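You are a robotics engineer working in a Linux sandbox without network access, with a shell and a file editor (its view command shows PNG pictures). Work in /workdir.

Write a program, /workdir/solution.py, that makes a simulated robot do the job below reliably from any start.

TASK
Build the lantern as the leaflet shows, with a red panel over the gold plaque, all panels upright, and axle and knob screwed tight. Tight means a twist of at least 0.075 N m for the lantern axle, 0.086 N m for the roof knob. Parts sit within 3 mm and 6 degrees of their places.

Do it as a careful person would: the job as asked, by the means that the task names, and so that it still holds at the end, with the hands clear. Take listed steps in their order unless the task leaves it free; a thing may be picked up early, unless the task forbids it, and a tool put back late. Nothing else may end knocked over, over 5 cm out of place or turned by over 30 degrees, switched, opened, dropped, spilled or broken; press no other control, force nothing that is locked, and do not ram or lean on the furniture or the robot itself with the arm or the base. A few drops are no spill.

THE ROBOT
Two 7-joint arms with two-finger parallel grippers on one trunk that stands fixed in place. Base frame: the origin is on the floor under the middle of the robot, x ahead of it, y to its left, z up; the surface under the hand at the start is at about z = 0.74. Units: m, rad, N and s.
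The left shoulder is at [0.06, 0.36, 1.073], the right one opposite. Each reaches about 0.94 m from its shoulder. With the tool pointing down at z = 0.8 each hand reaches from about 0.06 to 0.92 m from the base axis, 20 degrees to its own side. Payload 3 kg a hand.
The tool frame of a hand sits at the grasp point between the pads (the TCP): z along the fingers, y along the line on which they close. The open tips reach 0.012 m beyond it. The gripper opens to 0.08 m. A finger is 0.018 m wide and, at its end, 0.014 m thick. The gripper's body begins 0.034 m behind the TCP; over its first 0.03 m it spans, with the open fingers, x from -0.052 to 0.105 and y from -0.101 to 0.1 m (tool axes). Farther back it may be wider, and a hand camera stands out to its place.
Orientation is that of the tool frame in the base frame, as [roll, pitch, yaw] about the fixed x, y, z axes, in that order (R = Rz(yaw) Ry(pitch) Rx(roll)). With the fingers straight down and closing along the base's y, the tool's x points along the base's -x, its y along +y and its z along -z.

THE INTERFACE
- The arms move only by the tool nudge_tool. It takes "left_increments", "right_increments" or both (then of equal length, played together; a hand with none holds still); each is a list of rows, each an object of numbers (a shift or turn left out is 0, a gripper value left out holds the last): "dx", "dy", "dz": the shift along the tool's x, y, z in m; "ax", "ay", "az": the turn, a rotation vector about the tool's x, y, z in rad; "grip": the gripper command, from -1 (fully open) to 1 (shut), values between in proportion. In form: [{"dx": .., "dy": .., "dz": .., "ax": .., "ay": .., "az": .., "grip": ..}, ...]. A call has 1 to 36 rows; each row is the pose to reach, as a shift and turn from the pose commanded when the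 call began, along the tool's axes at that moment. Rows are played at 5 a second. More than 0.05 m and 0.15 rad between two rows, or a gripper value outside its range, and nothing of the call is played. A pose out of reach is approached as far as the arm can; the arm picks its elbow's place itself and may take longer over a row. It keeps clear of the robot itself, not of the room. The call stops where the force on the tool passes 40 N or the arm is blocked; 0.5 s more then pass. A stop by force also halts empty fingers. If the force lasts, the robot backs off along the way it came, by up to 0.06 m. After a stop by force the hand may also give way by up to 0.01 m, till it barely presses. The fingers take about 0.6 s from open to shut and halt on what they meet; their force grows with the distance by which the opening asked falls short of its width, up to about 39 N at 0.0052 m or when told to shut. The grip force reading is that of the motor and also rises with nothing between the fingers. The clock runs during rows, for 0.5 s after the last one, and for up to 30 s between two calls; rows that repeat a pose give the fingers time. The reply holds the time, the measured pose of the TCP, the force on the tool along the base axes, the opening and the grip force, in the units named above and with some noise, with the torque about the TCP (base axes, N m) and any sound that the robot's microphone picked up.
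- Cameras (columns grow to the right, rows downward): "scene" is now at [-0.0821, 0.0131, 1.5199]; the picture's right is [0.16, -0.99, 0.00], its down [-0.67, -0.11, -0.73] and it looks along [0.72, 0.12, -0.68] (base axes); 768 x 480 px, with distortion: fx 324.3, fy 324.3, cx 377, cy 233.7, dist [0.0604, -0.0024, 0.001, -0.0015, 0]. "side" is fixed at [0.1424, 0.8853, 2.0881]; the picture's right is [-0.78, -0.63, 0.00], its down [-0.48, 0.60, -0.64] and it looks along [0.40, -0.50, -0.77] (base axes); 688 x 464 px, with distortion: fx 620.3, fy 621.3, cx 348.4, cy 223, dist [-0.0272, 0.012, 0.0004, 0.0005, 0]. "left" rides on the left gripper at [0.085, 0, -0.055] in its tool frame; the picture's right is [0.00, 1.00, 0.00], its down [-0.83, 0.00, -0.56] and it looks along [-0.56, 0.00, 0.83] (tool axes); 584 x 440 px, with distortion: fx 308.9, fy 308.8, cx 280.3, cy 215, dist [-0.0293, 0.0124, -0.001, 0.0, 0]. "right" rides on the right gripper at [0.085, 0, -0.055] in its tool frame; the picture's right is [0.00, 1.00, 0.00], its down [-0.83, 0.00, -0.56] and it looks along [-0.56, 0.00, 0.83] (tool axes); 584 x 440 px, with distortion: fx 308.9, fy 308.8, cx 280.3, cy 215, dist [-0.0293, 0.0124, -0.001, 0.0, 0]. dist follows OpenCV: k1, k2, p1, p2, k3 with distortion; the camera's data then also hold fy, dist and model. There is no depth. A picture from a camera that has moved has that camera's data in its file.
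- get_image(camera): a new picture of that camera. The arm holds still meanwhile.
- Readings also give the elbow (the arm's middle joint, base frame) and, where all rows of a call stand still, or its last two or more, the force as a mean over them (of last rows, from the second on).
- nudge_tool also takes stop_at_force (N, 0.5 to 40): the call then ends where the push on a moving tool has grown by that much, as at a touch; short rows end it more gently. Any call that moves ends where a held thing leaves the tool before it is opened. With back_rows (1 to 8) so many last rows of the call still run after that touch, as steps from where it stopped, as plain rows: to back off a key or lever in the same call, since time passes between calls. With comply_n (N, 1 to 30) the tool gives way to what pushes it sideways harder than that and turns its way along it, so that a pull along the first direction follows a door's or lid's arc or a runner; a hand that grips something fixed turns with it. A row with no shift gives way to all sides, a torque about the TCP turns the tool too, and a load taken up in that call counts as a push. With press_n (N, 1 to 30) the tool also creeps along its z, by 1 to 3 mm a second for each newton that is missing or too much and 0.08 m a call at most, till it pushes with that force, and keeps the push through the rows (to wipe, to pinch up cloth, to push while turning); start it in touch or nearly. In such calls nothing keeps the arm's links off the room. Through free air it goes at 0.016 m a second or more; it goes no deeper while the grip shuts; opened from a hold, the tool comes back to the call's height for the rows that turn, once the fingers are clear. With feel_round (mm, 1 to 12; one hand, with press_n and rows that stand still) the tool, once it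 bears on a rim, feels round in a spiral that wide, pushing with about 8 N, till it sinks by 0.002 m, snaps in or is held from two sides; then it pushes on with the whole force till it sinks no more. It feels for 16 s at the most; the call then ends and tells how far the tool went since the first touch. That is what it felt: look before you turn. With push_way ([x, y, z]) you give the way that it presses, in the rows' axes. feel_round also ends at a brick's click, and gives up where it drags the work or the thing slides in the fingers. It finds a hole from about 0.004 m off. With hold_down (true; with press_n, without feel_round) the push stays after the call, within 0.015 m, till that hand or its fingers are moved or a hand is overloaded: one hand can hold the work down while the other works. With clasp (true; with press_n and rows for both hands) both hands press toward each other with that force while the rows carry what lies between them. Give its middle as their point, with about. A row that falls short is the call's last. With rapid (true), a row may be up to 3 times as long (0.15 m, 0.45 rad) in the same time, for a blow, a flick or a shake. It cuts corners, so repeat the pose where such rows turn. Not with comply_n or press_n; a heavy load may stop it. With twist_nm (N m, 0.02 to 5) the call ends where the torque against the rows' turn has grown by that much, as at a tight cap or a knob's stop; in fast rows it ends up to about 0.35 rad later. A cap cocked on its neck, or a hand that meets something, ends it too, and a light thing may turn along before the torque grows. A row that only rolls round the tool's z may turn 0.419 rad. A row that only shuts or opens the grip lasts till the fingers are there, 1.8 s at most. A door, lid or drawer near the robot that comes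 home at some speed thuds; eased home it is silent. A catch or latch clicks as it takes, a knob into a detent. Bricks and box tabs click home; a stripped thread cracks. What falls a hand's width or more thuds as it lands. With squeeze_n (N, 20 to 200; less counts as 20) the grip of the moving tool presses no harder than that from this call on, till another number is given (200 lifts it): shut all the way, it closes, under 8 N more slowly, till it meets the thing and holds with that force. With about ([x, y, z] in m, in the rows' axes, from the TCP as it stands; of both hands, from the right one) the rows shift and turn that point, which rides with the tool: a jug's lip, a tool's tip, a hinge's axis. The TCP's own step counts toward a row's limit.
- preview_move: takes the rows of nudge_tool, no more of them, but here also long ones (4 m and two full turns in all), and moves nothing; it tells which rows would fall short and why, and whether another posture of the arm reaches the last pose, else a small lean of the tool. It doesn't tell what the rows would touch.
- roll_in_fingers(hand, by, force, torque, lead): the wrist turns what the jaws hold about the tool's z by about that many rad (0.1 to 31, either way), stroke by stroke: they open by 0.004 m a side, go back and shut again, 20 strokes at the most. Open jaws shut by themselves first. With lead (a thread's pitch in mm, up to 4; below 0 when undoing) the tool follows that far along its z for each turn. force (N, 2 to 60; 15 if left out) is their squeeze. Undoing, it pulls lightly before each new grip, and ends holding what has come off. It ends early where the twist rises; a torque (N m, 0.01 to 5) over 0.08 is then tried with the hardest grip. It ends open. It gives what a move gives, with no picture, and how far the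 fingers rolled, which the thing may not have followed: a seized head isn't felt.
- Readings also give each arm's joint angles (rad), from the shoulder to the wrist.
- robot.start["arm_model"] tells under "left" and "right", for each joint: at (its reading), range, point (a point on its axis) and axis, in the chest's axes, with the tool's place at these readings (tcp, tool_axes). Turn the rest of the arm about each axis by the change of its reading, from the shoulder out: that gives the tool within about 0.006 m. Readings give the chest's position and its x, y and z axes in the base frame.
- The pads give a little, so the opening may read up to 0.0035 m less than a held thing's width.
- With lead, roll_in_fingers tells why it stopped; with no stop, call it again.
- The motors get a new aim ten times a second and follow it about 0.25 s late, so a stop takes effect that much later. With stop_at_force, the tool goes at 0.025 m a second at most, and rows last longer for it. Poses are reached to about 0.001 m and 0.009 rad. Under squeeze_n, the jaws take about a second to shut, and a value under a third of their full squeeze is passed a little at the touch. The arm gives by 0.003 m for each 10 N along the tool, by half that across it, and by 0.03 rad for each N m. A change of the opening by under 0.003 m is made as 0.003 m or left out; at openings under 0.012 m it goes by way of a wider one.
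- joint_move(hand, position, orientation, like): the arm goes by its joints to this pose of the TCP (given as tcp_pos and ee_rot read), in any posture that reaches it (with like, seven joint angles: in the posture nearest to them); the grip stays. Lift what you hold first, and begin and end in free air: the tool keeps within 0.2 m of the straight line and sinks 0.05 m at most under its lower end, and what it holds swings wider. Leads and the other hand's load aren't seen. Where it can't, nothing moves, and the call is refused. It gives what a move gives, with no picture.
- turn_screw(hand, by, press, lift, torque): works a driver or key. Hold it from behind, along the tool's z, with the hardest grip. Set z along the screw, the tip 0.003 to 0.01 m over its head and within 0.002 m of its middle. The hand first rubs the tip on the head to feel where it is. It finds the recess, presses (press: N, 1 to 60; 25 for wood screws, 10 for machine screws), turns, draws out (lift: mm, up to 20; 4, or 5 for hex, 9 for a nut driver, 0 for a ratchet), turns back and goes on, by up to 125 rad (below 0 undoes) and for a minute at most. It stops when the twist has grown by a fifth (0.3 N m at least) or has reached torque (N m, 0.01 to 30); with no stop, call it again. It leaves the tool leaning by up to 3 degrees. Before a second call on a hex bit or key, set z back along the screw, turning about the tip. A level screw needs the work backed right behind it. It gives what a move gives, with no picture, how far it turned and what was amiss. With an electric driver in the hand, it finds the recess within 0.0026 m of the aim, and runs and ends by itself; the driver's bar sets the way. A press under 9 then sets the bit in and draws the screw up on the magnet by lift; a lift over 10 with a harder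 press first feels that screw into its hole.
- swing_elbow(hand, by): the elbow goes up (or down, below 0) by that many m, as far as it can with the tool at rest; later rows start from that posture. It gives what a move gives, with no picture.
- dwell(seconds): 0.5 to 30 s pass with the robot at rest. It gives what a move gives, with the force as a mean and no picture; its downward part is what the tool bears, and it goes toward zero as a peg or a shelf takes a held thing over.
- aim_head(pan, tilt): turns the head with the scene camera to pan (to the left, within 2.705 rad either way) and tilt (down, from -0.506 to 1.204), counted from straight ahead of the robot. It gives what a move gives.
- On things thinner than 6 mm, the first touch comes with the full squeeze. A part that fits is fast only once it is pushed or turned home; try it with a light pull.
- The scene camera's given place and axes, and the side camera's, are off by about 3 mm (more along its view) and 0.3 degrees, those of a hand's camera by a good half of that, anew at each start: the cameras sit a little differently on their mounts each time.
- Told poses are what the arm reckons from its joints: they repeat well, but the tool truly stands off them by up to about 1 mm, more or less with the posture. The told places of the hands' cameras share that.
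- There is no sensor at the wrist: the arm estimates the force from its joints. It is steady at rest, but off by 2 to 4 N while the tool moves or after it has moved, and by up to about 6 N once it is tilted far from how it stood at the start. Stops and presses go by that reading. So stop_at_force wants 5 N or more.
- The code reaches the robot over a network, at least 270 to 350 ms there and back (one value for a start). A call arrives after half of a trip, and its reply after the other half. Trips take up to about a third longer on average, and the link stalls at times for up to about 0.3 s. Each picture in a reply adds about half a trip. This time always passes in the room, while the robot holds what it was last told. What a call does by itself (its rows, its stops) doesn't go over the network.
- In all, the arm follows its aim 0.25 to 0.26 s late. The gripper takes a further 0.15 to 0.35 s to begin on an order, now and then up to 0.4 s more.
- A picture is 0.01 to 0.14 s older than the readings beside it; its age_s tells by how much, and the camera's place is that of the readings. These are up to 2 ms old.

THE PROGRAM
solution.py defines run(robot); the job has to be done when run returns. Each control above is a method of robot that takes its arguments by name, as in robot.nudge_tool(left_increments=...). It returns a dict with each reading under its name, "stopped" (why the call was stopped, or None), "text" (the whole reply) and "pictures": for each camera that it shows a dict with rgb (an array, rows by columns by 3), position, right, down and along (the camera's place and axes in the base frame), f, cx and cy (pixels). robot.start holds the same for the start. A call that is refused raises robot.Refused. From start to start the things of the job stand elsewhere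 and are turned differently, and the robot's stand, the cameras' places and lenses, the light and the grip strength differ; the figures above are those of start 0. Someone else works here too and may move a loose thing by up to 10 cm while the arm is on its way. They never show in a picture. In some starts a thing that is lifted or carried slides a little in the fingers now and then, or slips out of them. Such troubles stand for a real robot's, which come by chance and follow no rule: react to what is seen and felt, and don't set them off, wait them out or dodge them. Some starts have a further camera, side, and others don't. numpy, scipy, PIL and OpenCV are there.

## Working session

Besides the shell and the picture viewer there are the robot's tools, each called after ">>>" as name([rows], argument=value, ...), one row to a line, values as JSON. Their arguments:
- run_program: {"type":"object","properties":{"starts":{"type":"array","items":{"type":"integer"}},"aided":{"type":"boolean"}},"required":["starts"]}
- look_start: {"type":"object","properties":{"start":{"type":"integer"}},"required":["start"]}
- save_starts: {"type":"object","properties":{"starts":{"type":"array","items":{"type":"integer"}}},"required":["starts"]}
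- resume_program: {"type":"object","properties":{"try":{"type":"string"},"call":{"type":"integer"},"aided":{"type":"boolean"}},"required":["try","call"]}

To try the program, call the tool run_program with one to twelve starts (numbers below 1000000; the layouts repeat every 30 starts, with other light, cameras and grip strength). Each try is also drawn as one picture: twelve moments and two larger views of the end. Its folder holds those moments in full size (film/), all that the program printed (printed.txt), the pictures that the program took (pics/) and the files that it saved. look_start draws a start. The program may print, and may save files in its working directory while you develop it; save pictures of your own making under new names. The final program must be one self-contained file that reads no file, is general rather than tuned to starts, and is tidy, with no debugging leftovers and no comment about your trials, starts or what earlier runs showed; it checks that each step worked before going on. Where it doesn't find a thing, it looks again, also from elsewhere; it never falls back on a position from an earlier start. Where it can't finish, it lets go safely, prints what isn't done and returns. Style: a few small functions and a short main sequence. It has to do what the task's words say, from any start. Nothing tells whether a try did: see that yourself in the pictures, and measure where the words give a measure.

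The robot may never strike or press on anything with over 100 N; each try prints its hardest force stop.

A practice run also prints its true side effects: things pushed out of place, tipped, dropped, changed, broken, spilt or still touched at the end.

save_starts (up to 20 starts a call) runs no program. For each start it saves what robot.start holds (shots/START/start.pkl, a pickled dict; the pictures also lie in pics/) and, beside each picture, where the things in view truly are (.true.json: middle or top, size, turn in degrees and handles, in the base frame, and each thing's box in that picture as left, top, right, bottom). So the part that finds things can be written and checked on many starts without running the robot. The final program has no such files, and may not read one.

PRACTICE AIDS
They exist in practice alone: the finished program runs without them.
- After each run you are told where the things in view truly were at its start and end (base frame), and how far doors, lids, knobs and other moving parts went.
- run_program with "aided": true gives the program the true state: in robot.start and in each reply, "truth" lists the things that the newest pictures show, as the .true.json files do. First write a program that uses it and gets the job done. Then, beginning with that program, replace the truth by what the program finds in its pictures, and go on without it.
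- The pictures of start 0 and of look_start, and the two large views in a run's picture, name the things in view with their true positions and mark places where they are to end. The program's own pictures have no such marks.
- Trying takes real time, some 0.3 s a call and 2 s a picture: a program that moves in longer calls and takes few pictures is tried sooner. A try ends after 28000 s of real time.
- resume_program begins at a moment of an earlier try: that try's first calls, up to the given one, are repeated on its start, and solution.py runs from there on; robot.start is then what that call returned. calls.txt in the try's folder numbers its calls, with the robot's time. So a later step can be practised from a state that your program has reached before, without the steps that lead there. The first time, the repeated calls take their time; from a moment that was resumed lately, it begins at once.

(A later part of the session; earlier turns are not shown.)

```bash
cd /workdir && cat src/g_scene.py src/h_look.py
```

```text
# ---------------------------------------------------------------- the things on the table

def cylinder(radius, low, high, sides=12):
    return np.vstack([ring(radius, low, sides), ring(radius, high, sides)])


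def across(width, heights, yaws=CIRCLE, out=0.0):
    """Grips across a part, best deep and at the first height; the camera is toward its foot or, in low grips, its top."""
    return [Grip(at(-(out + back) * heading(yaw), z), down(yaw + PI * up, PI * (up - 0.5)), width, 400 * back + 20 * (heights[0] - z) + 2 * up)
            for z in heights for up in {False, z < 0.03} for yaw in yaws for back in (0, 0.003, 0.006, 0.0095)]


class Thing:
    """shape gives its edges and bodies its bulk; a part is gripped across width, at grip over its foot."""

    def __init__(self, name, colour, shape, bodies, width=0, grip=0, yaws=ROUND, leans=(0,), **more):
        self.name, self.colour, self.shape, self.bodies, self.width = name, colour, shape, bodies, width
        self.grips = [Grip((0, 0, grip + 0.003 * bool(lean)), down(yaw, lean), width) for lean in leans for yaw in yaws]
        self.points = np.vstack([np.linspace(body[:, None], body[::2], 7).reshape(-1, 3) for body in bodies])
        self.height = self.points[:, 2].max()
        self.middle, self.top = self.height / 2 * Z, [self.height * Z]
        self.pose = self.slot = self.seat = None  # in the room, in its rack, and on the base once it is there
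        self.play = 0.003, 0.003, 0.05  # how far it may lean and turn where it stands
        self.squeeze, self.threaded, self.fallen = 200, False, False
        self.spin = 0.02  # how far it may turn as the fingers shut
        self.spots = []  # where its colour shows when a rack or the base bears it
        self.lying_grips = []
        self.rolls = [0]  # the turns about its axis that show other edges in the same outline
        self.top_mark = None  # tells how well pictures bear out which end is its top
        vars(self).update(more)


def all_things():
    knob_grips = [Grip((-0.004, 0, 0.013), down(yaw, level + lean), 0.025)
                  for yaw, level in ((PI, PI / 2), (0, -PI / 2)) for lean in (0, -0.4, 0.4, 0.7)]
    things = [
        Thing("base", "wood", base_shape, [cylinder(0.112, 0, 0.022, 6)]),
        Thing("block", "tan", block_shape, [box(0.056, 0.134, 0, 0.02)]),
        Thing("comb", "tan", comb_shape, [box(0.1, 0.069, 0, 0.024)]),
        Thing("leaflet", "white", None, [box(0.03, 0.21, 0, z) + z / 2 * X for z in (0.06, 0.14, 0.22, 0.32)]),
        Thing("roof", "red", roof_shape, [cylinder(0.112, 0, 0.02, 6), cylinder(0.08, 0, 0.035, 6), cylinder(0.015, 0, 0.055)],
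              0.029, 0.049, leans=(0, 0.35, 0.55, 0.72), top=ring(0.065, 0.024, 6, PI / 6), spin=0.12, spots=LOOKS["roof"][0][0][1]),
        Thing("drum", "teal", drum_shape, [cylinder(0.029, 0, 0.073)], 0.055, 0.06, leans=(0, 0.4), squeeze=20,
              lying_grips=across(0.055, [0.02]), top_mark=vanes_mark),
        Thing("lamp", "white", lamp_shape, [cylinder(0.027, 0, 0.022)], 0.054, 0.0145, leans=(0, 0.4), squeeze=20),
        Thing("knob", "gold", knob_shape, [KNOB_BODY], 0.025, 0.016, threaded=True, lying_grips=knob_grips),
        Thing("axle", "steel", axle_shape, [cylinder(0.007, 0, 0.041), cylinder(0.004, 0, 0.1875)], 0.0075, 0.168,
              slot=("block", AXLE_SLOT), threaded=True, lying_grips=across(0.0135, (0.031, 0.02)))]
    post_grips = across(0.0235, (0.07, 0.05, 0.028, 0.015))
    things += [Thing(f"post {k + 1}", "wood", post_shape, [cylinder(0.012, 0, 0.139)], 0.0235, 0.127, SIXTHS + PI / 6,
                     slot=("block", slot), lying_grips=post_grips, rolls=SIXTHS / 3, spots=lattice([0], [0], (0.062, 0.118)))
               for k, slot in enumerate(POST_SLOTS)]
    panel_grips = across(0.075, (0.06, 0.04, 0.02), (PI / 2, -PI / 2)) + across(0.005, (0.06, 0.04, 0.02), (0, PI), 0.026)
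    for name, colour, slots, contrast in (("red", "red", RED_SLOTS, -REDDER), ("yellow", "gold", YELLOW_SLOTS, -GOLDEN)):
        things += [Thing(f"{name} panel {k + 1}", colour, partial(panel_shape, contrast=contrast), [box(0.0375, 0.0025, 0, 0.123)],
                         0.005, 0.113, (0, PI), slot=("comb", slot), play=(0.035, 0.003, 0.05), lying_grips=panel_grips,
                         top_mark=partial(plain_mark, colour), spots=lattice((-0.03, 0, 0.03), [0], (0.062, 0.118)))
                   for k, slot in enumerate(slots)]
    return {thing.name: thing for thing in things}


def cells(points):
    """Rows and columns of the grid under these points."""
    index = np.clip(((points[:, :2] - GRID[0, 0, :2]) / CELL).round().astype(int), 0, np.array(GRID.shape[:2]) - 1)
    return index[:, 0], index[:, 1]


def relief(things):
    """How high these things stand over each cell of the grid."""
    heights = np.zeros(GRID.shape[:2], np.float32)
    for points in sorted((thing.pose @ body for thing in things for body in thing.bodies), key=lambda p: p[:, 2].max()):
        cv2.fillConvexPoly(heights, cv2.convexHull(np.c_[cells(points)[::-1]].astype(np.int32)), points[:, 2].max())
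    return heights


def distance_to(mask):
    return CELL * cv2.distanceTransform((~mask).astype(np.uint8), cv2.DIST_L2, 5)


class Room:
    """Tells how awkward poses of a hand are among some things."""

    def __init__(self, things):
        self.heights = relief(things)
        self.grown = [(n * CELL, cv2.dilate(self.heights, cv2.getStructuringElement(cv2.MORPH_ELLIPSE, (2 * n + 1,) * 2))) for n in (1, 2, 3, 5, 8)]

    def cost(self, hand, tool, opening):
        stretch, twist = hand.stretch(tool), abs(hand.twist(tool) + hand.side * PI / 4)
        if not 0.3 < stretch < 0.7165 or twist + 0.7 * norm(tool.R[:2, 2]) > 2.6 or (bend := hand.bend(tool)) < -0.42:
            return np.inf
        points, wrist = hand.body(tool, opening), hand.wrist(tool)
        under = cells(points)
        if (points[:, 2] < np.maximum(self.grown[0][1][under], TABLE - 0.001)).any() or (wrist[:, 2] < self.grown[2][1][cells(wrist)]).any():
            return np.inf
        close = np.array([(points[:, 2] < heights[under] + margin).sum() for margin, heights in self.grown])
        failures = sum(norm((aim.p - tool.p)[:2]) < 0.03 and (aim.R * tool.R).sum() > 2.9 for aim in hand.failed_aims)
        return (np.sqrt(close) @ (0, 1, 0.5, 0.2, 0.06) + 60 * max(stretch - 0.68, 0) + 3 * max(twist - 2.2, 0) + 4 * failures
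                + 4 * max(-bend, 0) + 0.25 * abs(hand.twist(tool)) + 1.5 * norm(tool.R[:2, 2]) + 4 * max(-hand.side * tool.p[1], 0))

    def raised(self, hand, way):
        """The way, raised so that the hand and what it holds pass over everything."""
        load = hand.hold @ hand.held.points
        points = [np.vstack([hand.body(tool, hand.opening), tool @ load]) for tool in way]
        need = np.array([tool.p[2] + (np.maximum(self.grown[3][1][cells(p)], TABLE) + 0.03 - p[:, 2]).max() for tool, p in zip(way, points)])
        steps = np.arange(len(way))
        heights = (np.maximum(need, [tool.p[2] for tool in way]) - 0.016 * (abs(steps[:, None] - steps) - 1).clip(0)).max(1)
        return [Pose(at(tool.p, z), tool.R) for tool, z in zip(way, heights)]


class Scene:
    """The robot's hands and what it knows of the table."""

    def __init__(self, robot):
        self.robot, self.things = robot, all_things()
        self.hands = [Hand(robot, name) for name in ("left", "right")]
        self.base = self.things["base"]
        self.table_edge = self.bare = None  # for each cell: how far inside the table's edge it is, whether it shows bare
        self.plaque_known = False
        self.busy = None  # the part that was last reached for
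        self.rechecked = False  # whether the table was looked over anew for this try of a step

    def others(self, *things):
        return [thing for thing in self.things.values() if thing.pose and thing not in things and not self.holder(thing)]

    def holder(self, part):
        return next((hand for hand in self.hands if hand.held is part), None)

    def parts(self, kind):
        return [thing for thing in self.things.values() if kind in thing.name]

    def riders(self, thing):
        """The parts that a rack or the base bears, each with its pose on it."""
        if thing is self.base:
            return [(part, part.seat) for part in self.things.values() if part.seat]
        return [(part, Pose(part.slot[1])) for part in self.things.values() if part.slot and part.slot[0] == thing.name]

    def nearest_hand(self, part):
        return min(self.hands, key=lambda hand: norm(hand.pose.p - part.pose.p))

    def put(self, thing, pose):
        """Notes where a thing stands, and with it the parts that it bears."""
        thing.pose = pose
        for part, place in self.riders(thing):
            part.pose = pose @ place

    def travel(self, hand, goal, opening=None):
        """Sends the other hand aside and takes this one to goal, above all that stands on the table."""
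        for other in self.hands:
            if other is not hand and not other.held and norm(other.pose.p - other.aside.p) > 0.05:
                other.go_aside()
        self.cross(hand, goal, opening)

    def cross(self, hand, goal, opening=None):
        if hand.held:
            return self.carry(hand, goal)
        near = distance_to_way(hand.pose.p, goal.p) < 0.17
        hand.travel(goal, max(relief(self.others(self.things["leaflet"]))[near].max(), TABLE + 0.1) + 0.045, opening=opening)

    def carry(self, hand, goal):
        """Carries the held part to goal at an easy pace, over the table and no higher than things need."""
        def risk(way):
            places = np.array([pose.p for pose in way])
            return places[:, 2].mean() + 0.1 * norm(np.diff(places, axis=0)).sum() + 3 * (0.08 - self.table_edge[cells(places)]).clip(0).mean()
        room, count = Room(self.others()), 4 + int(norm(goal.p - hand.pose.p) / 0.016)
        way = min((room.raised(hand, hand.way_to(goal, count, detour)) for detour in (0, -0.15, 0.15, -0.3, 0.3)), key=risk)
        hand.follow(2 * way[:1] + way + way[-1:], goal, pace=0.022)  # repeated poses keep the corners square

    def plan(self, part, places, grips):
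        """The best hand, grip and place for taking a part to one of these places."""
        room, best = Room(self.others(part)), (np.inf,)
        for hand in self.hands:
            picks = [(room.cost(hand, part.pose @ grip, grip.opening) + grip.cost, grip) for grip in grips]
            for cost, grip in sorted(picks, key=lambda pick: pick[0]):
                for place in places if cost < best[0] else ():
                    swing = abs(hand.twist(place @ grip) - hand.twist(part.pose @ grip))
                    total = cost + room.cost(hand, place @ grip, grip.opening) + 0.15 * swing
                    best = min(best, (total, hand, grip, place), key=lambda option: option[0])
        if best[0] == np.inf:
            raise OutOfReach(f"no hand gets at the {part.name}")
        return best[1:]


def distance_to_way(first, last):
    """For each cell, how far it is from the straight way between two points."""
    way, offset = (last - first)[:2], GRID[..., :2] - first[:2]
    return norm(offset - np.clip(offset @ way / (way @ way + 1e-9), 0, 1)[..., None] * way)


# ---------------------------------------------------------------- looking

LYING = turn(PI / 2 * Y)
LEAST_SHARE = 0.35  # of its edges, for a part to count as found
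LOOKOUTS = ((0.66, 0.28), (0.66, -0.2)), ((0.6, 0.5), (0.64, -0.05)), ((0.64, 0.05), (0.6, -0.5))


def fit_standing(views, shape, play, pose, reach):
    """Fits a thing that rests on something, within about reach of this pose."""
    return best_fit(views, shape, pose, (reach, reach, 0.0008, *play), standing(pose.p, pose.yaw))


def fit_knob(views, knob, middle):
    """The knob, standing or lying any way round this point."""
    poses = [standing(at(middle, TABLE))] + [Pose(at(middle - 0.014 * heading(a), TABLE + 0.0122), turn(a * Z) @ LYING) for a in ROUND]
    tries = [fit(views, knob.shape, pose, (0.004, 0.004, 0, 0, 0, 0.15), Pose(at(middle, TABLE))) for pose in poses]
    return max(tries, key=lambda result: result[1])


def near(point, reach):
    return norm(GRID[..., :2] - point[:2]) < reach


def find(scene, chart, thing, allowed):
    """Searches the chart for a thing with the parts that show on it, and notes its place."""
    probes, yaws, least = LOOKS[thing.name]
    shape, riders = thing.shape, [(part, place) for part, place in scene.riders(thing) if len(part.spots) and not part.fallen]
    riders = [(part, place) for part, place in riders if part.name == "roof"] or riders
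    if riders:
        probes = [(colour, points, weight / 2) for colour, points, weight in probes]
        probes += [(part.colour, place @ part.spots, 0.5 / len(riders)) for part, place in riders]
    if thing is scene.base and thing.pose:
        yaws = thing.pose.yaw + np.arange(-6, 6) * PI / 36
    if thing is scene.base and riders:
        shape = group((shape, Pose((0, 0, 0))), *[(part.shape, place) for part, place in riders])
        allowed, least = allowed & near(thing.pose.p, 0.15), 0.45
    pose, score = chart.search(probes, yaws, allowed)
    close = [view for view in chart.views if view.camera.p[2] < 1.35]
    if thing.name == "knob":
        pose, share = fit_knob(close, thing, pose.p)
    elif shape:
        pose, share = fit_standing(close, shape, thing.play, pose, 0.005)
        if thing.pose and (again := fit_standing(close, shape, thing.play, thing.pose, 0.003))[1] > max(share - 0.1, 0.3):
            pose, share = again
        pose = standing(at(pose.p, TABLE), pose.yaw)
    found = score > least or shape and share > 0.45 and score > 0.6 * least
    if found:
        scene.put(thing, pose)
    return found


def find_plaque(scene, chart):
    """Turns the base's frame so that the plaque lies between its sockets 0 and 1."""
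    spots = lattice((0.098, 0.0995), np.linspace(-0.018, 0.018, 7), [0.0195])
    gold = [chart.share("gold", (scene.base.pose @ standing((0, 0, 0), a + PI / 6) @ spots)[None]).mean() for a in SIXTHS]
    if max(gold) > 0.25 + sorted(gold)[-2]:
        scene.put(scene.base, scene.base.pose @ standing((0, 0, 0), SIXTHS[np.argmax(gold)]))
        scene.plaque_known = True


def find_table(scene, chart):
    shows, say = chart.look_up("table", GRID + TABLE * Z)
    scene.bare = (shows * (say > 0)).max(0) > 0.5
    inner = distance_to(chart.share("table", GRID + TABLE * Z) < 0.5) > 0.014
    _, patches, sizes, _ = cv2.connectedComponentsWithStats(inner.astype(np.uint8))
    largest = (patches == 1 + sizes[1:, cv2.CC_STAT_AREA].argmax()).astype(np.uint8)
    top = cv2.fillConvexPoly(largest, cv2.convexHull(cv2.findNonZero(largest)), 1)
    scene.table_edge = distance_to(top == 0) + 0.01 * top


def survey(scene, all_round=False):
    """Finds all that stands on the table; for what it misses it looks again from elsewhere. Gives the hands' views."""
    views = []
    for spots in LOOKOUTS:
        for hand, spot in sorted(zip(scene.hands, spots), key=lambda move: abs(move[0].pose.p[1]) - abs(move[1][1])):
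            scene.cross(hand, hand.within_reach(Pose((*spot, 1.12), down(0, 0.35))), None if hand.held else 0.08)
        views += [hand.look().without(*hand.hiding()) for hand in scene.hands]
        if all_round and spots != LOOKOUTS[-1]:
            continue
        chart = Map(views + [View(scene.robot.get_image(camera="scene")["pictures"]["scene"])])
        find_table(scene, chart)
        missing, found = [], []
        for thing in map(scene.things.get, LOOKS):
            if thing.seat or thing.fallen or scene.holder(thing):
                continue
            if thing.name == "drum":
                chart.hide([part.pose @ body for bearer in found for part, _ in scene.riders(bearer) for body in part.bodies])
            needed = thing.width or thing is scene.base or any(not part.fallen for part, _ in scene.riders(thing))
            if not find(scene, chart, thing, (scene.table_edge > 0) & (relief(found) == 0)) and needed:
                missing.append(thing.name)
            elif thing.pose:
                found.append(thing)
        if "base" not in missing and not any(part.seat for part in scene.parts("post")):
            find_plaque(scene, chart)
        if not missing and scene.plaque_known:
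            return views
    raise Trouble("can't find the " + " or the ".join(missing or ["plaque"]))


def clear_view(scene, hand, thing):
    """A new view, less the hand and the tall things that stand before this one."""
    view = hand.look()

    def distance(other):
        return norm((other.pose.p - view.camera.p)[:2])
    before = [other for other in scene.others(thing) if other.width and other.height > 0.05 and distance(other) < distance(thing) - 0.01]
    fingers = [other.pose @ body for other in scene.hands if other.held is thing for body in other.bodies[:2]]
    return view.without(*hand.hiding(), *fingers, *[other.pose @ body for other in before for body in other.bodies])


def see(scene, hand, part, reach):
    """Finds a part close to where it is thought to be."""
    views = [clear_view(scene, hand, part)]
    close, wide = (fit_standing(views, part.shape, part.play, part.pose, k * reach) for k in (1, 3))
    pose, share = wide if wide[1] > close[1] + 0.15 else close
    if share < 0.3:
        raise Trouble(f"the {part.name} isn't seen where it was")
    part.pose = pose


def see_held(hand, view):
    """Finds how the held part sits in the fingers now."""
    part, pose = hand.held, hand.pose @ hand.hold
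    out = unit(np.cross(hand.pose.R[:, 1], pose.R[:, 2]))
    frame = Pose(hand.pose.p, np.c_[out, np.cross(pose.R[:, 2], out), pose.R[:, 2]])
    close = best_fit([view], part.shape, pose, (0.001, 0.0004, 0.0015, 0.004, 0.01, part.spin), frame)
    wide = best_fit([view], part.shape, pose, (0.002, 0.0004, 0.007, 0.004, 0.025, 2 * part.spin), frame)
    pose, share = wide if wide[1] > close[1] + 0.08 else close
    if share < 0.25:
        raise Trouble(f"the {part.name} isn't seen in the fingers")
    hand.hold = hand.pose.inverse() @ pose


def see_lantern(scene, views, marks, point):
    """Finds the base by these marks; its pose is noted so that this point of it comes out right."""
    base = scene.base
    pose, share = best_fit(views, marks, base.pose, (0.003, 0.003, 0.0005, 0.002, 0.002, 0.025))
    if share < (0.15 if scene.rechecked else 0.25):
        raise Trouble("the lantern isn't seen where it was")
    scene.put(base, standing(at(pose @ point - turn(pose.yaw * Z) @ point, TABLE), pose.yaw))


def look_over(scene, thing, stands, count=1):
    """Views of a thing from above and from different sides; stands are the camera's distances and leans, the best first."""
    room, views = Room(scene.others()), []
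    options = [(room.cost(hand, tool, 0.08) + 2 * rank, hand, yaw, tool)
               for rank, (distance, lean) in enumerate(stands) for hand in scene.hands for yaw in ROUND
               for tool in [Pose(thing.pose @ thing.middle, down(yaw, lean)) @ Pose(-(hand.mount @ (distance * Z)))]]
    options = sorted((option for option in options if option[0] < np.inf), key=lambda option: option[0])
    if not options:
        raise OutOfReach(f"no hand gets over the {thing.name}")
    while options and len(views) < count:
        _, hand, yaw, tool = min(options, key=lambda option: option[0] + 2 * bool(views and option[1] is not hand))
        scene.travel(hand, tool, 0.08)
        views.append(hand.look().without(*hand.hiding()))
        options = [option for option in options if abs(wrap(option[2] - yaw)) > 1.4]
    return views


def clues_to(scene, view, part):
    """For each pixel: 1 where the part's colour shows unexplained, -1 where the part isn't, 0 where it may be hidden."""
    def beside(things):
        return cv2.erode(view.without(*[thing.pose @ body for thing in things for body in thing.bodies]).free, np.ones((7, 7)))
    others = scene.others(part)
    alike = [thing for thing in others if thing.width or thing.height > 0.05 or part.colour in (thing.colour, "steel")]
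    on_table = 1 - view.without(GRID[scene.table_edge > 0] + TABLE * Z).free
    return np.where(blotches(view, part.colour), beside(alike) * on_table, -beside([thing for thing in others if thing.height > 0.05]))


def at_rest(part, pose):
    """The pose, set square on the table if it is nearly so."""
    up = unit(pose.R[2] * (abs(pose.R[2]) > 0.2))
    square = Pose(pose @ part.middle, turn(np.cross(pose.R @ up, Z)) @ pose.R) @ Pose(-part.middle)
    height = (square @ part.points)[:, 2].min() - TABLE
    return square.shifted(-height * Z) if height < 0.004 else pose


def rests(part, middle):
    """The ways in which a stubby part, whose outline tells little, may stand or lie at this point."""
    turns = [np.eye(3)] + [turn(a * Z) @ LYING for a in CIRCLE[:36:2]] if part.height < 0.1 else []
    return [at_rest(part, Pose(at(middle, TABLE), R) @ Pose(-part.middle)) for R in turns]


def fit_any_way(views, part, poses, flips=(0, PI)):
    """Fits a part near one of these poses, with either end up and any way round; gives its pose and the share."""
    chart, spread = Map(views), (0.003, 0.003, 0.003, 0.04, 0.04, 0.04)

    def merit(result):
        return result[1] + 0.05 * result[0].R[2, 2] + (0.5 * part.top_mark(chart, result[0]) if part.top_mark else 0)
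    ways = [pose @ Pose(part.middle, turn(flip * Y) @ turn(roll * Z)) @ Pose(-part.middle)
            for pose in poses for flip in flips for roll in part.rolls]
    spread = spread[:5] + (0.15 if len(part.rolls) > 1 else 0.04,)
    pose, share = max((best_fit(views, part.shape, way, spread, way @ Pose(part.middle)) for way in ways), key=merit)
    for _ in range(2):
        pose, share = best_fit(views, part.shape, pose, spread, pose @ Pose(part.middle))
    return pose, share


def locate(scene, part, far_views):
    """Finds a part however it has fallen: roughly in the far views or where it was last, then closely from above."""
    guesses, best, part.fallen = [part.pose], (part.pose, LEAST_SHARE), True
    if far_views:
        clues = [clues_to(scene, view, part) for view in far_views]
        votes = sum(sample(clue.clip(0), view.project(GRID + (TABLE + 0.02) * Z)) for view, clue in zip(far_views, clues))
        votes = cv2.blur(votes, (3, 3)) * (scene.table_edge > 0)
        guesses.insert(int(bool(part.seat or part.slot)), hunt(far_views, clues, part, GRID[votes >= 0.4 * votes.max()]))
    for part.pose in guesses:
        with suppress(OutOfReach):
            views = look_over(scene, part, ((0.22, 0.2), (0.3, 0.2), (0.25, -0.25), (0.35, -0.25)), 3)
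            outline_at = hunt(views, [clues_to(scene, view, part) for view in views], part, (part.pose @ part.middle)[None])
            result = fit_any_way(views, part, [outline_at, part.pose] + rests(part, outline_at @ part.middle))
            best = max(best, result, key=lambda option: option[1])
        if best[1] > 0.5:
            break
    part.pose = best[0]
    if best[1] == LEAST_SHARE:
        raise Trouble(f"the {part.name} can't be found")
    part.pose, part.slot, part.play = at_rest(part, part.pose), None, (0.01, 0.01, 0.05)
    if part.name == "knob":  # its grips count on its x axis pointing down
        part.pose = part.pose @ standing((0, 0, 0), bearing(-part.pose.R[2]))


def height_over_seat(scene, views, part, doubt=0.0):
    """How far above its seat a part is seen, or None; away from the seat it has to match better by doubt."""
    seat, reach = scene.base.pose @ part.seat, 0.001 * len(views)
    shape, least = (panel_top_shape, 0.42) if "panel" in part.name else (part.shape, 0.25)
    tries = [best_fit(views, shape, seat.shifted(z * Z), (reach, reach, 0.003, 0.004, 0.004, 0.02)) for z in (0, 0.008, 0.016, 0.025, 0.034)]
    pose, share = max(tries, key=lambda result: result[1] - doubt * (result[0].p[2] > seat.p[2] + 0.004))
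    part.pose = pose if share > least else seat
    return pose.p[2] - seat.p[2] if share > least else None


def views_round(scene, hand, part):
    """Two views of a part on the lantern from above: with the hand as it is turned, and a quarter turn on."""
    top = at(part.pose.p, max(part.pose.p[2] + part.height + 0.025, TABLE + AXLE_TOP + 0.025))
    yaw, views = bearing(hand.pose.R[:, 1]) - PI / 2, []
    for quarter in (0, np.copysign(PI / 2, hand.twist(Pose(top, down(yaw))) + hand.side * PI / 4)):
        scene.travel(hand, hand.within_reach(Pose(top, down(yaw - quarter))), 0.05)
        views.append(clear_view(scene, hand, part))
    return views
```

```bash
cd /workdir && cat src/i_handle.py
```

```text
# ---------------------------------------------------------------- handling

def take(scene, part, hand, grip):
    """Grips a part; it is seen from above and again between the fingers."""
    scene.busy = part
    rise = (part.pose @ np.vstack(part.bodies))[:, 2].max() + 0.045 - (part.pose @ grip).p[2]
    scene.travel(hand, (part.pose @ grip).shifted(rise * Z), grip.opening)
    see(scene, hand, part, 0.004)
    hand.move((part.pose @ grip).shifted((rise - 0.015) * Z), part.pose @ grip, stop_at_force=10)
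    if norm(hand.pose.p - part.pose @ grip.p) > 0.004:
        raise hand.failure(f"met something on its way to the {part.name}")
    see(scene, hand, part, 0.002)
    hand.settle(Pose(at(part.pose @ grip.p, hand.pose.p[2]), part.pose.R @ grip.R), 0.0013)
    offset = hand.pose.inverse() @ (part.pose @ grip.p)
    hand.shut(part.squeeze if grip.width < 0.07 else 20)
    if abs(hand.opening - grip.width) > 0.004:
        raise hand.failure(f"missed the {part.name}")
    hand.held, hand.grip, hand.hold, part.slot = part, grip, grip.inverse().shifted(offset * (1, 0, 1)), None


def let_go(hand):
    part = hand.held
    part.pose, part.fallen = hand.pose @ hand.hold, False
    hand.open(hand.grip.opening - 0.002)
    hand.move(hand.within_reach(hand.pose.shifted(0.07 * Z)))


def set_down(scene, hand, place):
    scene.travel(hand, hand.carrying(place.shifted(0.02 * Z)))
    with suppress(Trouble):
        see_held(hand, hand.look())
    hand.touch(hand.carrying(place.shifted(-0.001 * Z)))
    let_go(hand)


def free_spots(scene, part, allowed=True):
    """For each hand, a few bare spots of the table with room around them."""
    gap, spots = distance_to(relief(scene.others(part)) > 0), []
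    radius = norm((part.pose @ part.points - part.pose @ part.middle)[:, :2]).max()
    crowding = (5 * (0.11 - gap).clip(0) + 60 * (radius + 0.025 - gap).clip(0) + 30 * (0.03 - distance_to(~scene.bare)).clip(0)
                + 4 * (0.13 - scene.table_edge).clip(0) + norm(GRID[..., :2] - part.pose.p[:2]))
    for hand in scene.hands:
        reach = norm(GRID[..., :2] - hand.shoulder[:2])
        cost = np.where(allowed & (gap > radius + 0.01) & (scene.table_edge > 0.055) & (reach < 0.77), crowding + 3 * (reach - 0.66).clip(0), np.inf)
        for _ in range(6):
            if cost.min() < np.inf:
                spots.append(GRID.reshape(-1, 3)[cost.argmin()] + TABLE * Z)
                cost[near(spots[-1], 0.08)] = np.inf
    if not spots:
        raise OutOfReach(f"there is no room for the {part.name}")
    return spots


def same_way_up(part, spots):
    rest = at_rest(part, Pose(TABLE * Z, part.pose.R) @ Pose(-part.middle))
    return [standing(at(spot, 0), a) @ rest for spot in spots for a in ROUND[::2]]


def easiest(scene, hand, places):
    """The place to which a hand best takes what it holds."""
    room = Room(scene.others())

    def cost(place):
        tool = hand.carrying(place)
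        return room.cost(hand, tool, hand.grip.opening) + 0.15 * abs(hand.twist(tool) - hand.twist(hand.pose))
    place = min(places, key=cost)
    if cost(place) == np.inf:
        raise OutOfReach(f"the {hand.name} hand can't take the {hand.held.name} to its place")
    return place


def lay_down(scene, hand):
    """Puts what a hand holds, if anything, on a free spot of the table."""
    if part := hand.held:
        if hand.grip in part.lying_grips and not is_lying(part):
            part.pose = Pose(hand.pose.p, down(0)) @ hand.hold
        set_down(scene, hand, easiest(scene, hand, same_way_up(part, free_spots(scene, part))))


def is_lying(part):
    return part.pose.R[2, 2] < 0.7


def grips_on(part):
    return part.lying_grips if is_lying(part) else part.grips


def shift(scene, part, hand, grip, place):
    take(scene, part, hand, grip)
    set_down(scene, hand, place)


def drag(scene, thing, points, way):
    """Draws a thing this way over the table, with the shut fingertips on one of these points of its top."""
    room = Room(scene.others(thing))

    def cost(hand, tool):
        poses = [tool.shifted(part * way) for part in (0, 0.25, 0.5, 0.75, 1)]
        return 0.6 * sum(room.cost(hand, pose, 0) for pose in poses) + 3 * abs(hand.twist(poses[0]) - hand.twist(poses[-1]))
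    options = [(hand, Pose(point + (0.012 * np.cos(lean) + 0.009 * abs(np.sin(lean))) * Z, down(yaw, lean)))
               for point in points for hand in scene.hands for yaw in ROUND for lean in (0, 0.3, -0.3, 0.55, 0.8)]
    hand, touch = min(options, key=lambda option: cost(*option))
    if cost(hand, touch) == np.inf:
        raise OutOfReach(f"no hand gets at the {thing.name}")
    scene.travel(hand, touch.shifted(0.015 * Z), 0)
    if not hand.touch(touch.shifted(-0.012 * Z)):
        raise hand.failure(f"missed the {thing.name}")
    pressed = Pose(at(touch.p, hand.pose.p[2] - (0.002 if thing.width else 0.004)), touch.R)
    hand.move(pressed, pressed.shifted(way), pressed.shifted(way + 0.008 * Z), pressed.shifted(way + 0.035 * Z), pace=0.014)
    scene.put(thing, thing.pose.shifted(way))


def draw_free(scene, part):
    """Draws a part a short way, to where the fingers get round it."""
    room, points = Room(scene.others(part)), part.pose @ part.points
    grips = [grip for grip in grips_on(part) if (part.pose @ grip).R[2, 2] < -0.9]
    rise = (part.points.max(0) / abs(part.pose.R[2]).clip(0.001))[:2].min()
    back = [part.pose @ (k * part.middle) + rise * Z for k in (1, 0.6, 1.4, 0.3, 1.7)] if is_lying(part) else part.pose @ part.top

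    def blocked(way):
        under = cells(points + way)
        return np.mean((room.heights[under] > points[:, 2] + 0.002) | (scene.table_edge[under] == 0))

    def handy(way):
        return any(room.cost(hand, (part.pose @ grip).shifted(way + 0.001 * Z), grip.opening + 0.016) < 15 for hand in scene.hands for grip in grips)
    for way in (length * heading(a) for length in (0.03, 0.05, 0.08, 0.11, 0.15, 0.2) for a in ROUND):
        if max(blocked(k * way) for k in np.linspace(0.1, 1, 10)) <= blocked(0 * Z) + 0.01 and handy(way):
            with suppress(OutOfReach):
                drag(scene, part, back, way)
                return locate(scene, part, [])
    raise OutOfReach(f"no hand gets at the {part.name}")


def hand_over(scene, giver):
    """Holds a part that is gripped across upright before the robot, where the other hand takes it by its top."""
    part, taker = giver.held, next(hand for hand in scene.hands if hand is not giver)
    lean = giver.grip.R[2, 0] * PI / 2
    offer = Pose((0.6, 0.08 * giver.side, 0.98), down(giver.side * lean, lean))
    back = Pose(-0.08 * Z)
    scene.travel(giver, Room(scene.others()).raised(giver, [offer, offer @ back])[0])
    part.pose, room = giver.pose @ giver.hold, Room([giver])

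    def best_grip():
        return min(part.grips, key=lambda grip: room.cost(taker, part.pose @ grip, grip.opening))
    scene.travel(taker, (part.pose @ best_grip()).shifted(0.06 * Z), best_grip().opening)
    part.pose, _ = fit_any_way([clear_view(scene, taker, part)], part, [part.pose], flips=[0])
    take(scene, part, taker, best_grip())
    giver.open(giver.grip.opening)
    giver.move(giver.pose @ back)
    scene.carry(taker, taker.pose.shifted(-0.08 * giver.side * Y))


def plan_pick(scene, part, places=None):
    """The hand, grip and place for a part; one that no hand gets at is drawn free first, unless that would topple it."""
    for drags_left in (3, 2, 1, 0):
        try:
            return scene.plan(part, places or [part.pose], grips_on(part))
        except OutOfReach:
            if not drags_left or part.height > 0.1 and not is_lying(part):
                raise
            draw_free(scene, part)


def move_aside(scene, part, allowed):
    shift(scene, part, *plan_pick(scene, part, same_way_up(part, free_spots(scene, part, allowed))))


def take_for(scene, part, places):
    """Gets a part by its top into a hand that can take it to one of these places; gives the hand and that place."""
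    if not scene.holder(part):
        take(scene, part, *plan_pick(scene, part, None if is_lying(part) else places)[:2])
    if scene.holder(part).grip not in part.grips:
        hand_over(scene, scene.holder(part))
    return scene.holder(part), easiest(scene, scene.holder(part), places)


def over(scene, hand, seat, z):
    """The pose of the tool that has the held part's foot this high over a seat on the base."""
    return hand.carrying(scene.base.pose @ Pose(at(seat.p, z), seat.R))


def line_up(scene, hand, seat, entry, hover, marks):
    """Brings the held part from hover to just above entry, where it meets the lantern."""
    for _ in range(3):
        view = hand.look()
        see_held(hand, view)
        if marks:
            see_lantern(scene, [view.without(*hand.hiding())], marks, at(seat.p, entry))
        if norm((over(scene, hand, seat, entry + hover).p - hand.pose.p)[:2]) < 0.004:
            break
        hand.move(over(scene, hand, seat, entry + hover))
    tool = over(scene, hand, seat, entry + 0.004)
    hand.settle(tool, 0.0007, hand.hold.p)
    if norm((hand.pose @ hand.hold.p - tool @ hand.hold.p)[:2]) > 0.0025:
        raise hand.failure(f"doesn't get the {hand.held.name} over its place")


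def lower(hand, depth):
    """Lowers the held part till its foot is this high over the table, and tells if it got there.

    Where it catches it feels for the way in, but not with a panel, which would pivot and lever at the posts.
    """
    def left_to_go():
        return (hand.pose @ hand.hold).p[2] - TABLE - depth
    stuck_above = np.inf
    while left_to_go() > 0.005:
        hand.move(hand.pose.shifted(-(left_to_go() + 0.001) * Z), pace=0.0035, stop_at_force=8)
        if left_to_go() > stuck_above and "panel" not in hand.held.name:
            hand.nudge([{}], press_n=10, feel_round=4, push_way=(-Z @ hand.pose.R).tolist())
        if left_to_go() > stuck_above:
            return False
        stuck_above = max(left_to_go() - 0.004, 0.005)
    return True


def insert(scene, hand, seat, marks, entry, hover, depth):
    """Lines the held part up and lowers it; where it doesn't go in, it is lifted and tried a little to each side."""
    scene.travel(hand, over(scene, hand, seat, entry + hover))
    for aside in (0 * Z, *ring(0.0017, 0, 3, PI / 6)):
        line_up(scene, hand, seat @ Pose(aside), entry, hover, marks)
        if lower(hand, depth):
            return
        hand.move(hand.pose.shifted((TABLE + entry + hover - (hand.pose @ hand.hold).p[2]) * Z), pace=0.01)
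    raise Trouble(f"the {hand.held.name} doesn't go in")


def check_seated(scene, hand, part):
    height = None if "panel" in part.name else height_over_seat(scene, [clear_view(scene, hand, part)], part, 0.1)
    if height is None or abs(height) > 0.005:
        height = height_over_seat(scene, views_round(scene, hand, part), part, 0.1)
    if height is None or abs(height) > 0.005:
        raise Trouble(f"the {part.name} isn't seen in its place")


def mount(scene, part, seats, marks, entry, hover, depth):
    """Brings a part to one of its seats: lined up by the marks at hover over entry, and let go at depth."""
    if part.seat:
        return
    hand, place = take_for(scene, part, [scene.base.pose @ Pose(at(seat.p, depth), seat.R) for seat in seats])
    seat = min(seats, key=lambda seat: abs(wrap((scene.base.pose @ seat).yaw - place.yaw)))
    insert(scene, hand, seat, marks, entry, hover, depth)
    let_go(hand)
    part.seat, part.pose = seat, scene.base.pose @ seat
    if not part.threaded:
        check_seated(scene, hand, part)


def roll(scene, hand, part, by):
    """Turns a part on its thread with the hardest grip; tells how far the fingers went and if the twist ended it."""
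    tool = Pose(part.pose @ part.grips[0].p, down(bearing(part.pose.p - hand.shoulder) - hand.side * PI / 4))
    hand.travel(Pose(at(tool.p, hand.pose.p[2]), tool.R), 0, opening=part.width + 0.016)
    if hand.move(tool, stop_at_force=10):
        raise hand.failure(f"met something on its way to the {part.name}")
    try:
        reply = hand.read(scene.robot.roll_in_fingers(hand=hand.name, by=by, force=60, torque=0.2, lead=1000 * LEAD))
    except scene.robot.Refused:
        hand.read(scene.robot.dwell(seconds=1))
        return 0, False
    return reply["fingers rolled"], "twist" in (reply["stopped"] or "")


def screw(scene, part):
    """Rolls a part down its thread till, on its seat, it takes the full twist or the hardest grip turns it no deeper."""
    hand, heights, rolled, firm = scene.nearest_hand(part), [], 0, False
    for _ in range(10):
        heights.append(height_over_seat(scene, views_round(scene, hand, part), part))
        if heights[-1] is None:
            raise Trouble(f"the {part.name} isn't seen on its thread")
        if len(heights) > 2 and max(heights[-2:]) < 0.0025 and (firm or heights[-2] - heights[-1] < LEAD * (rolled / (2 * PI) - 1)):
            return
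        rolled, firm = roll(scene, hand, part, 16 if heights[-1] > 0.001 else 11)
    raise Trouble(f"the {part.name} doesn't get tight")
```

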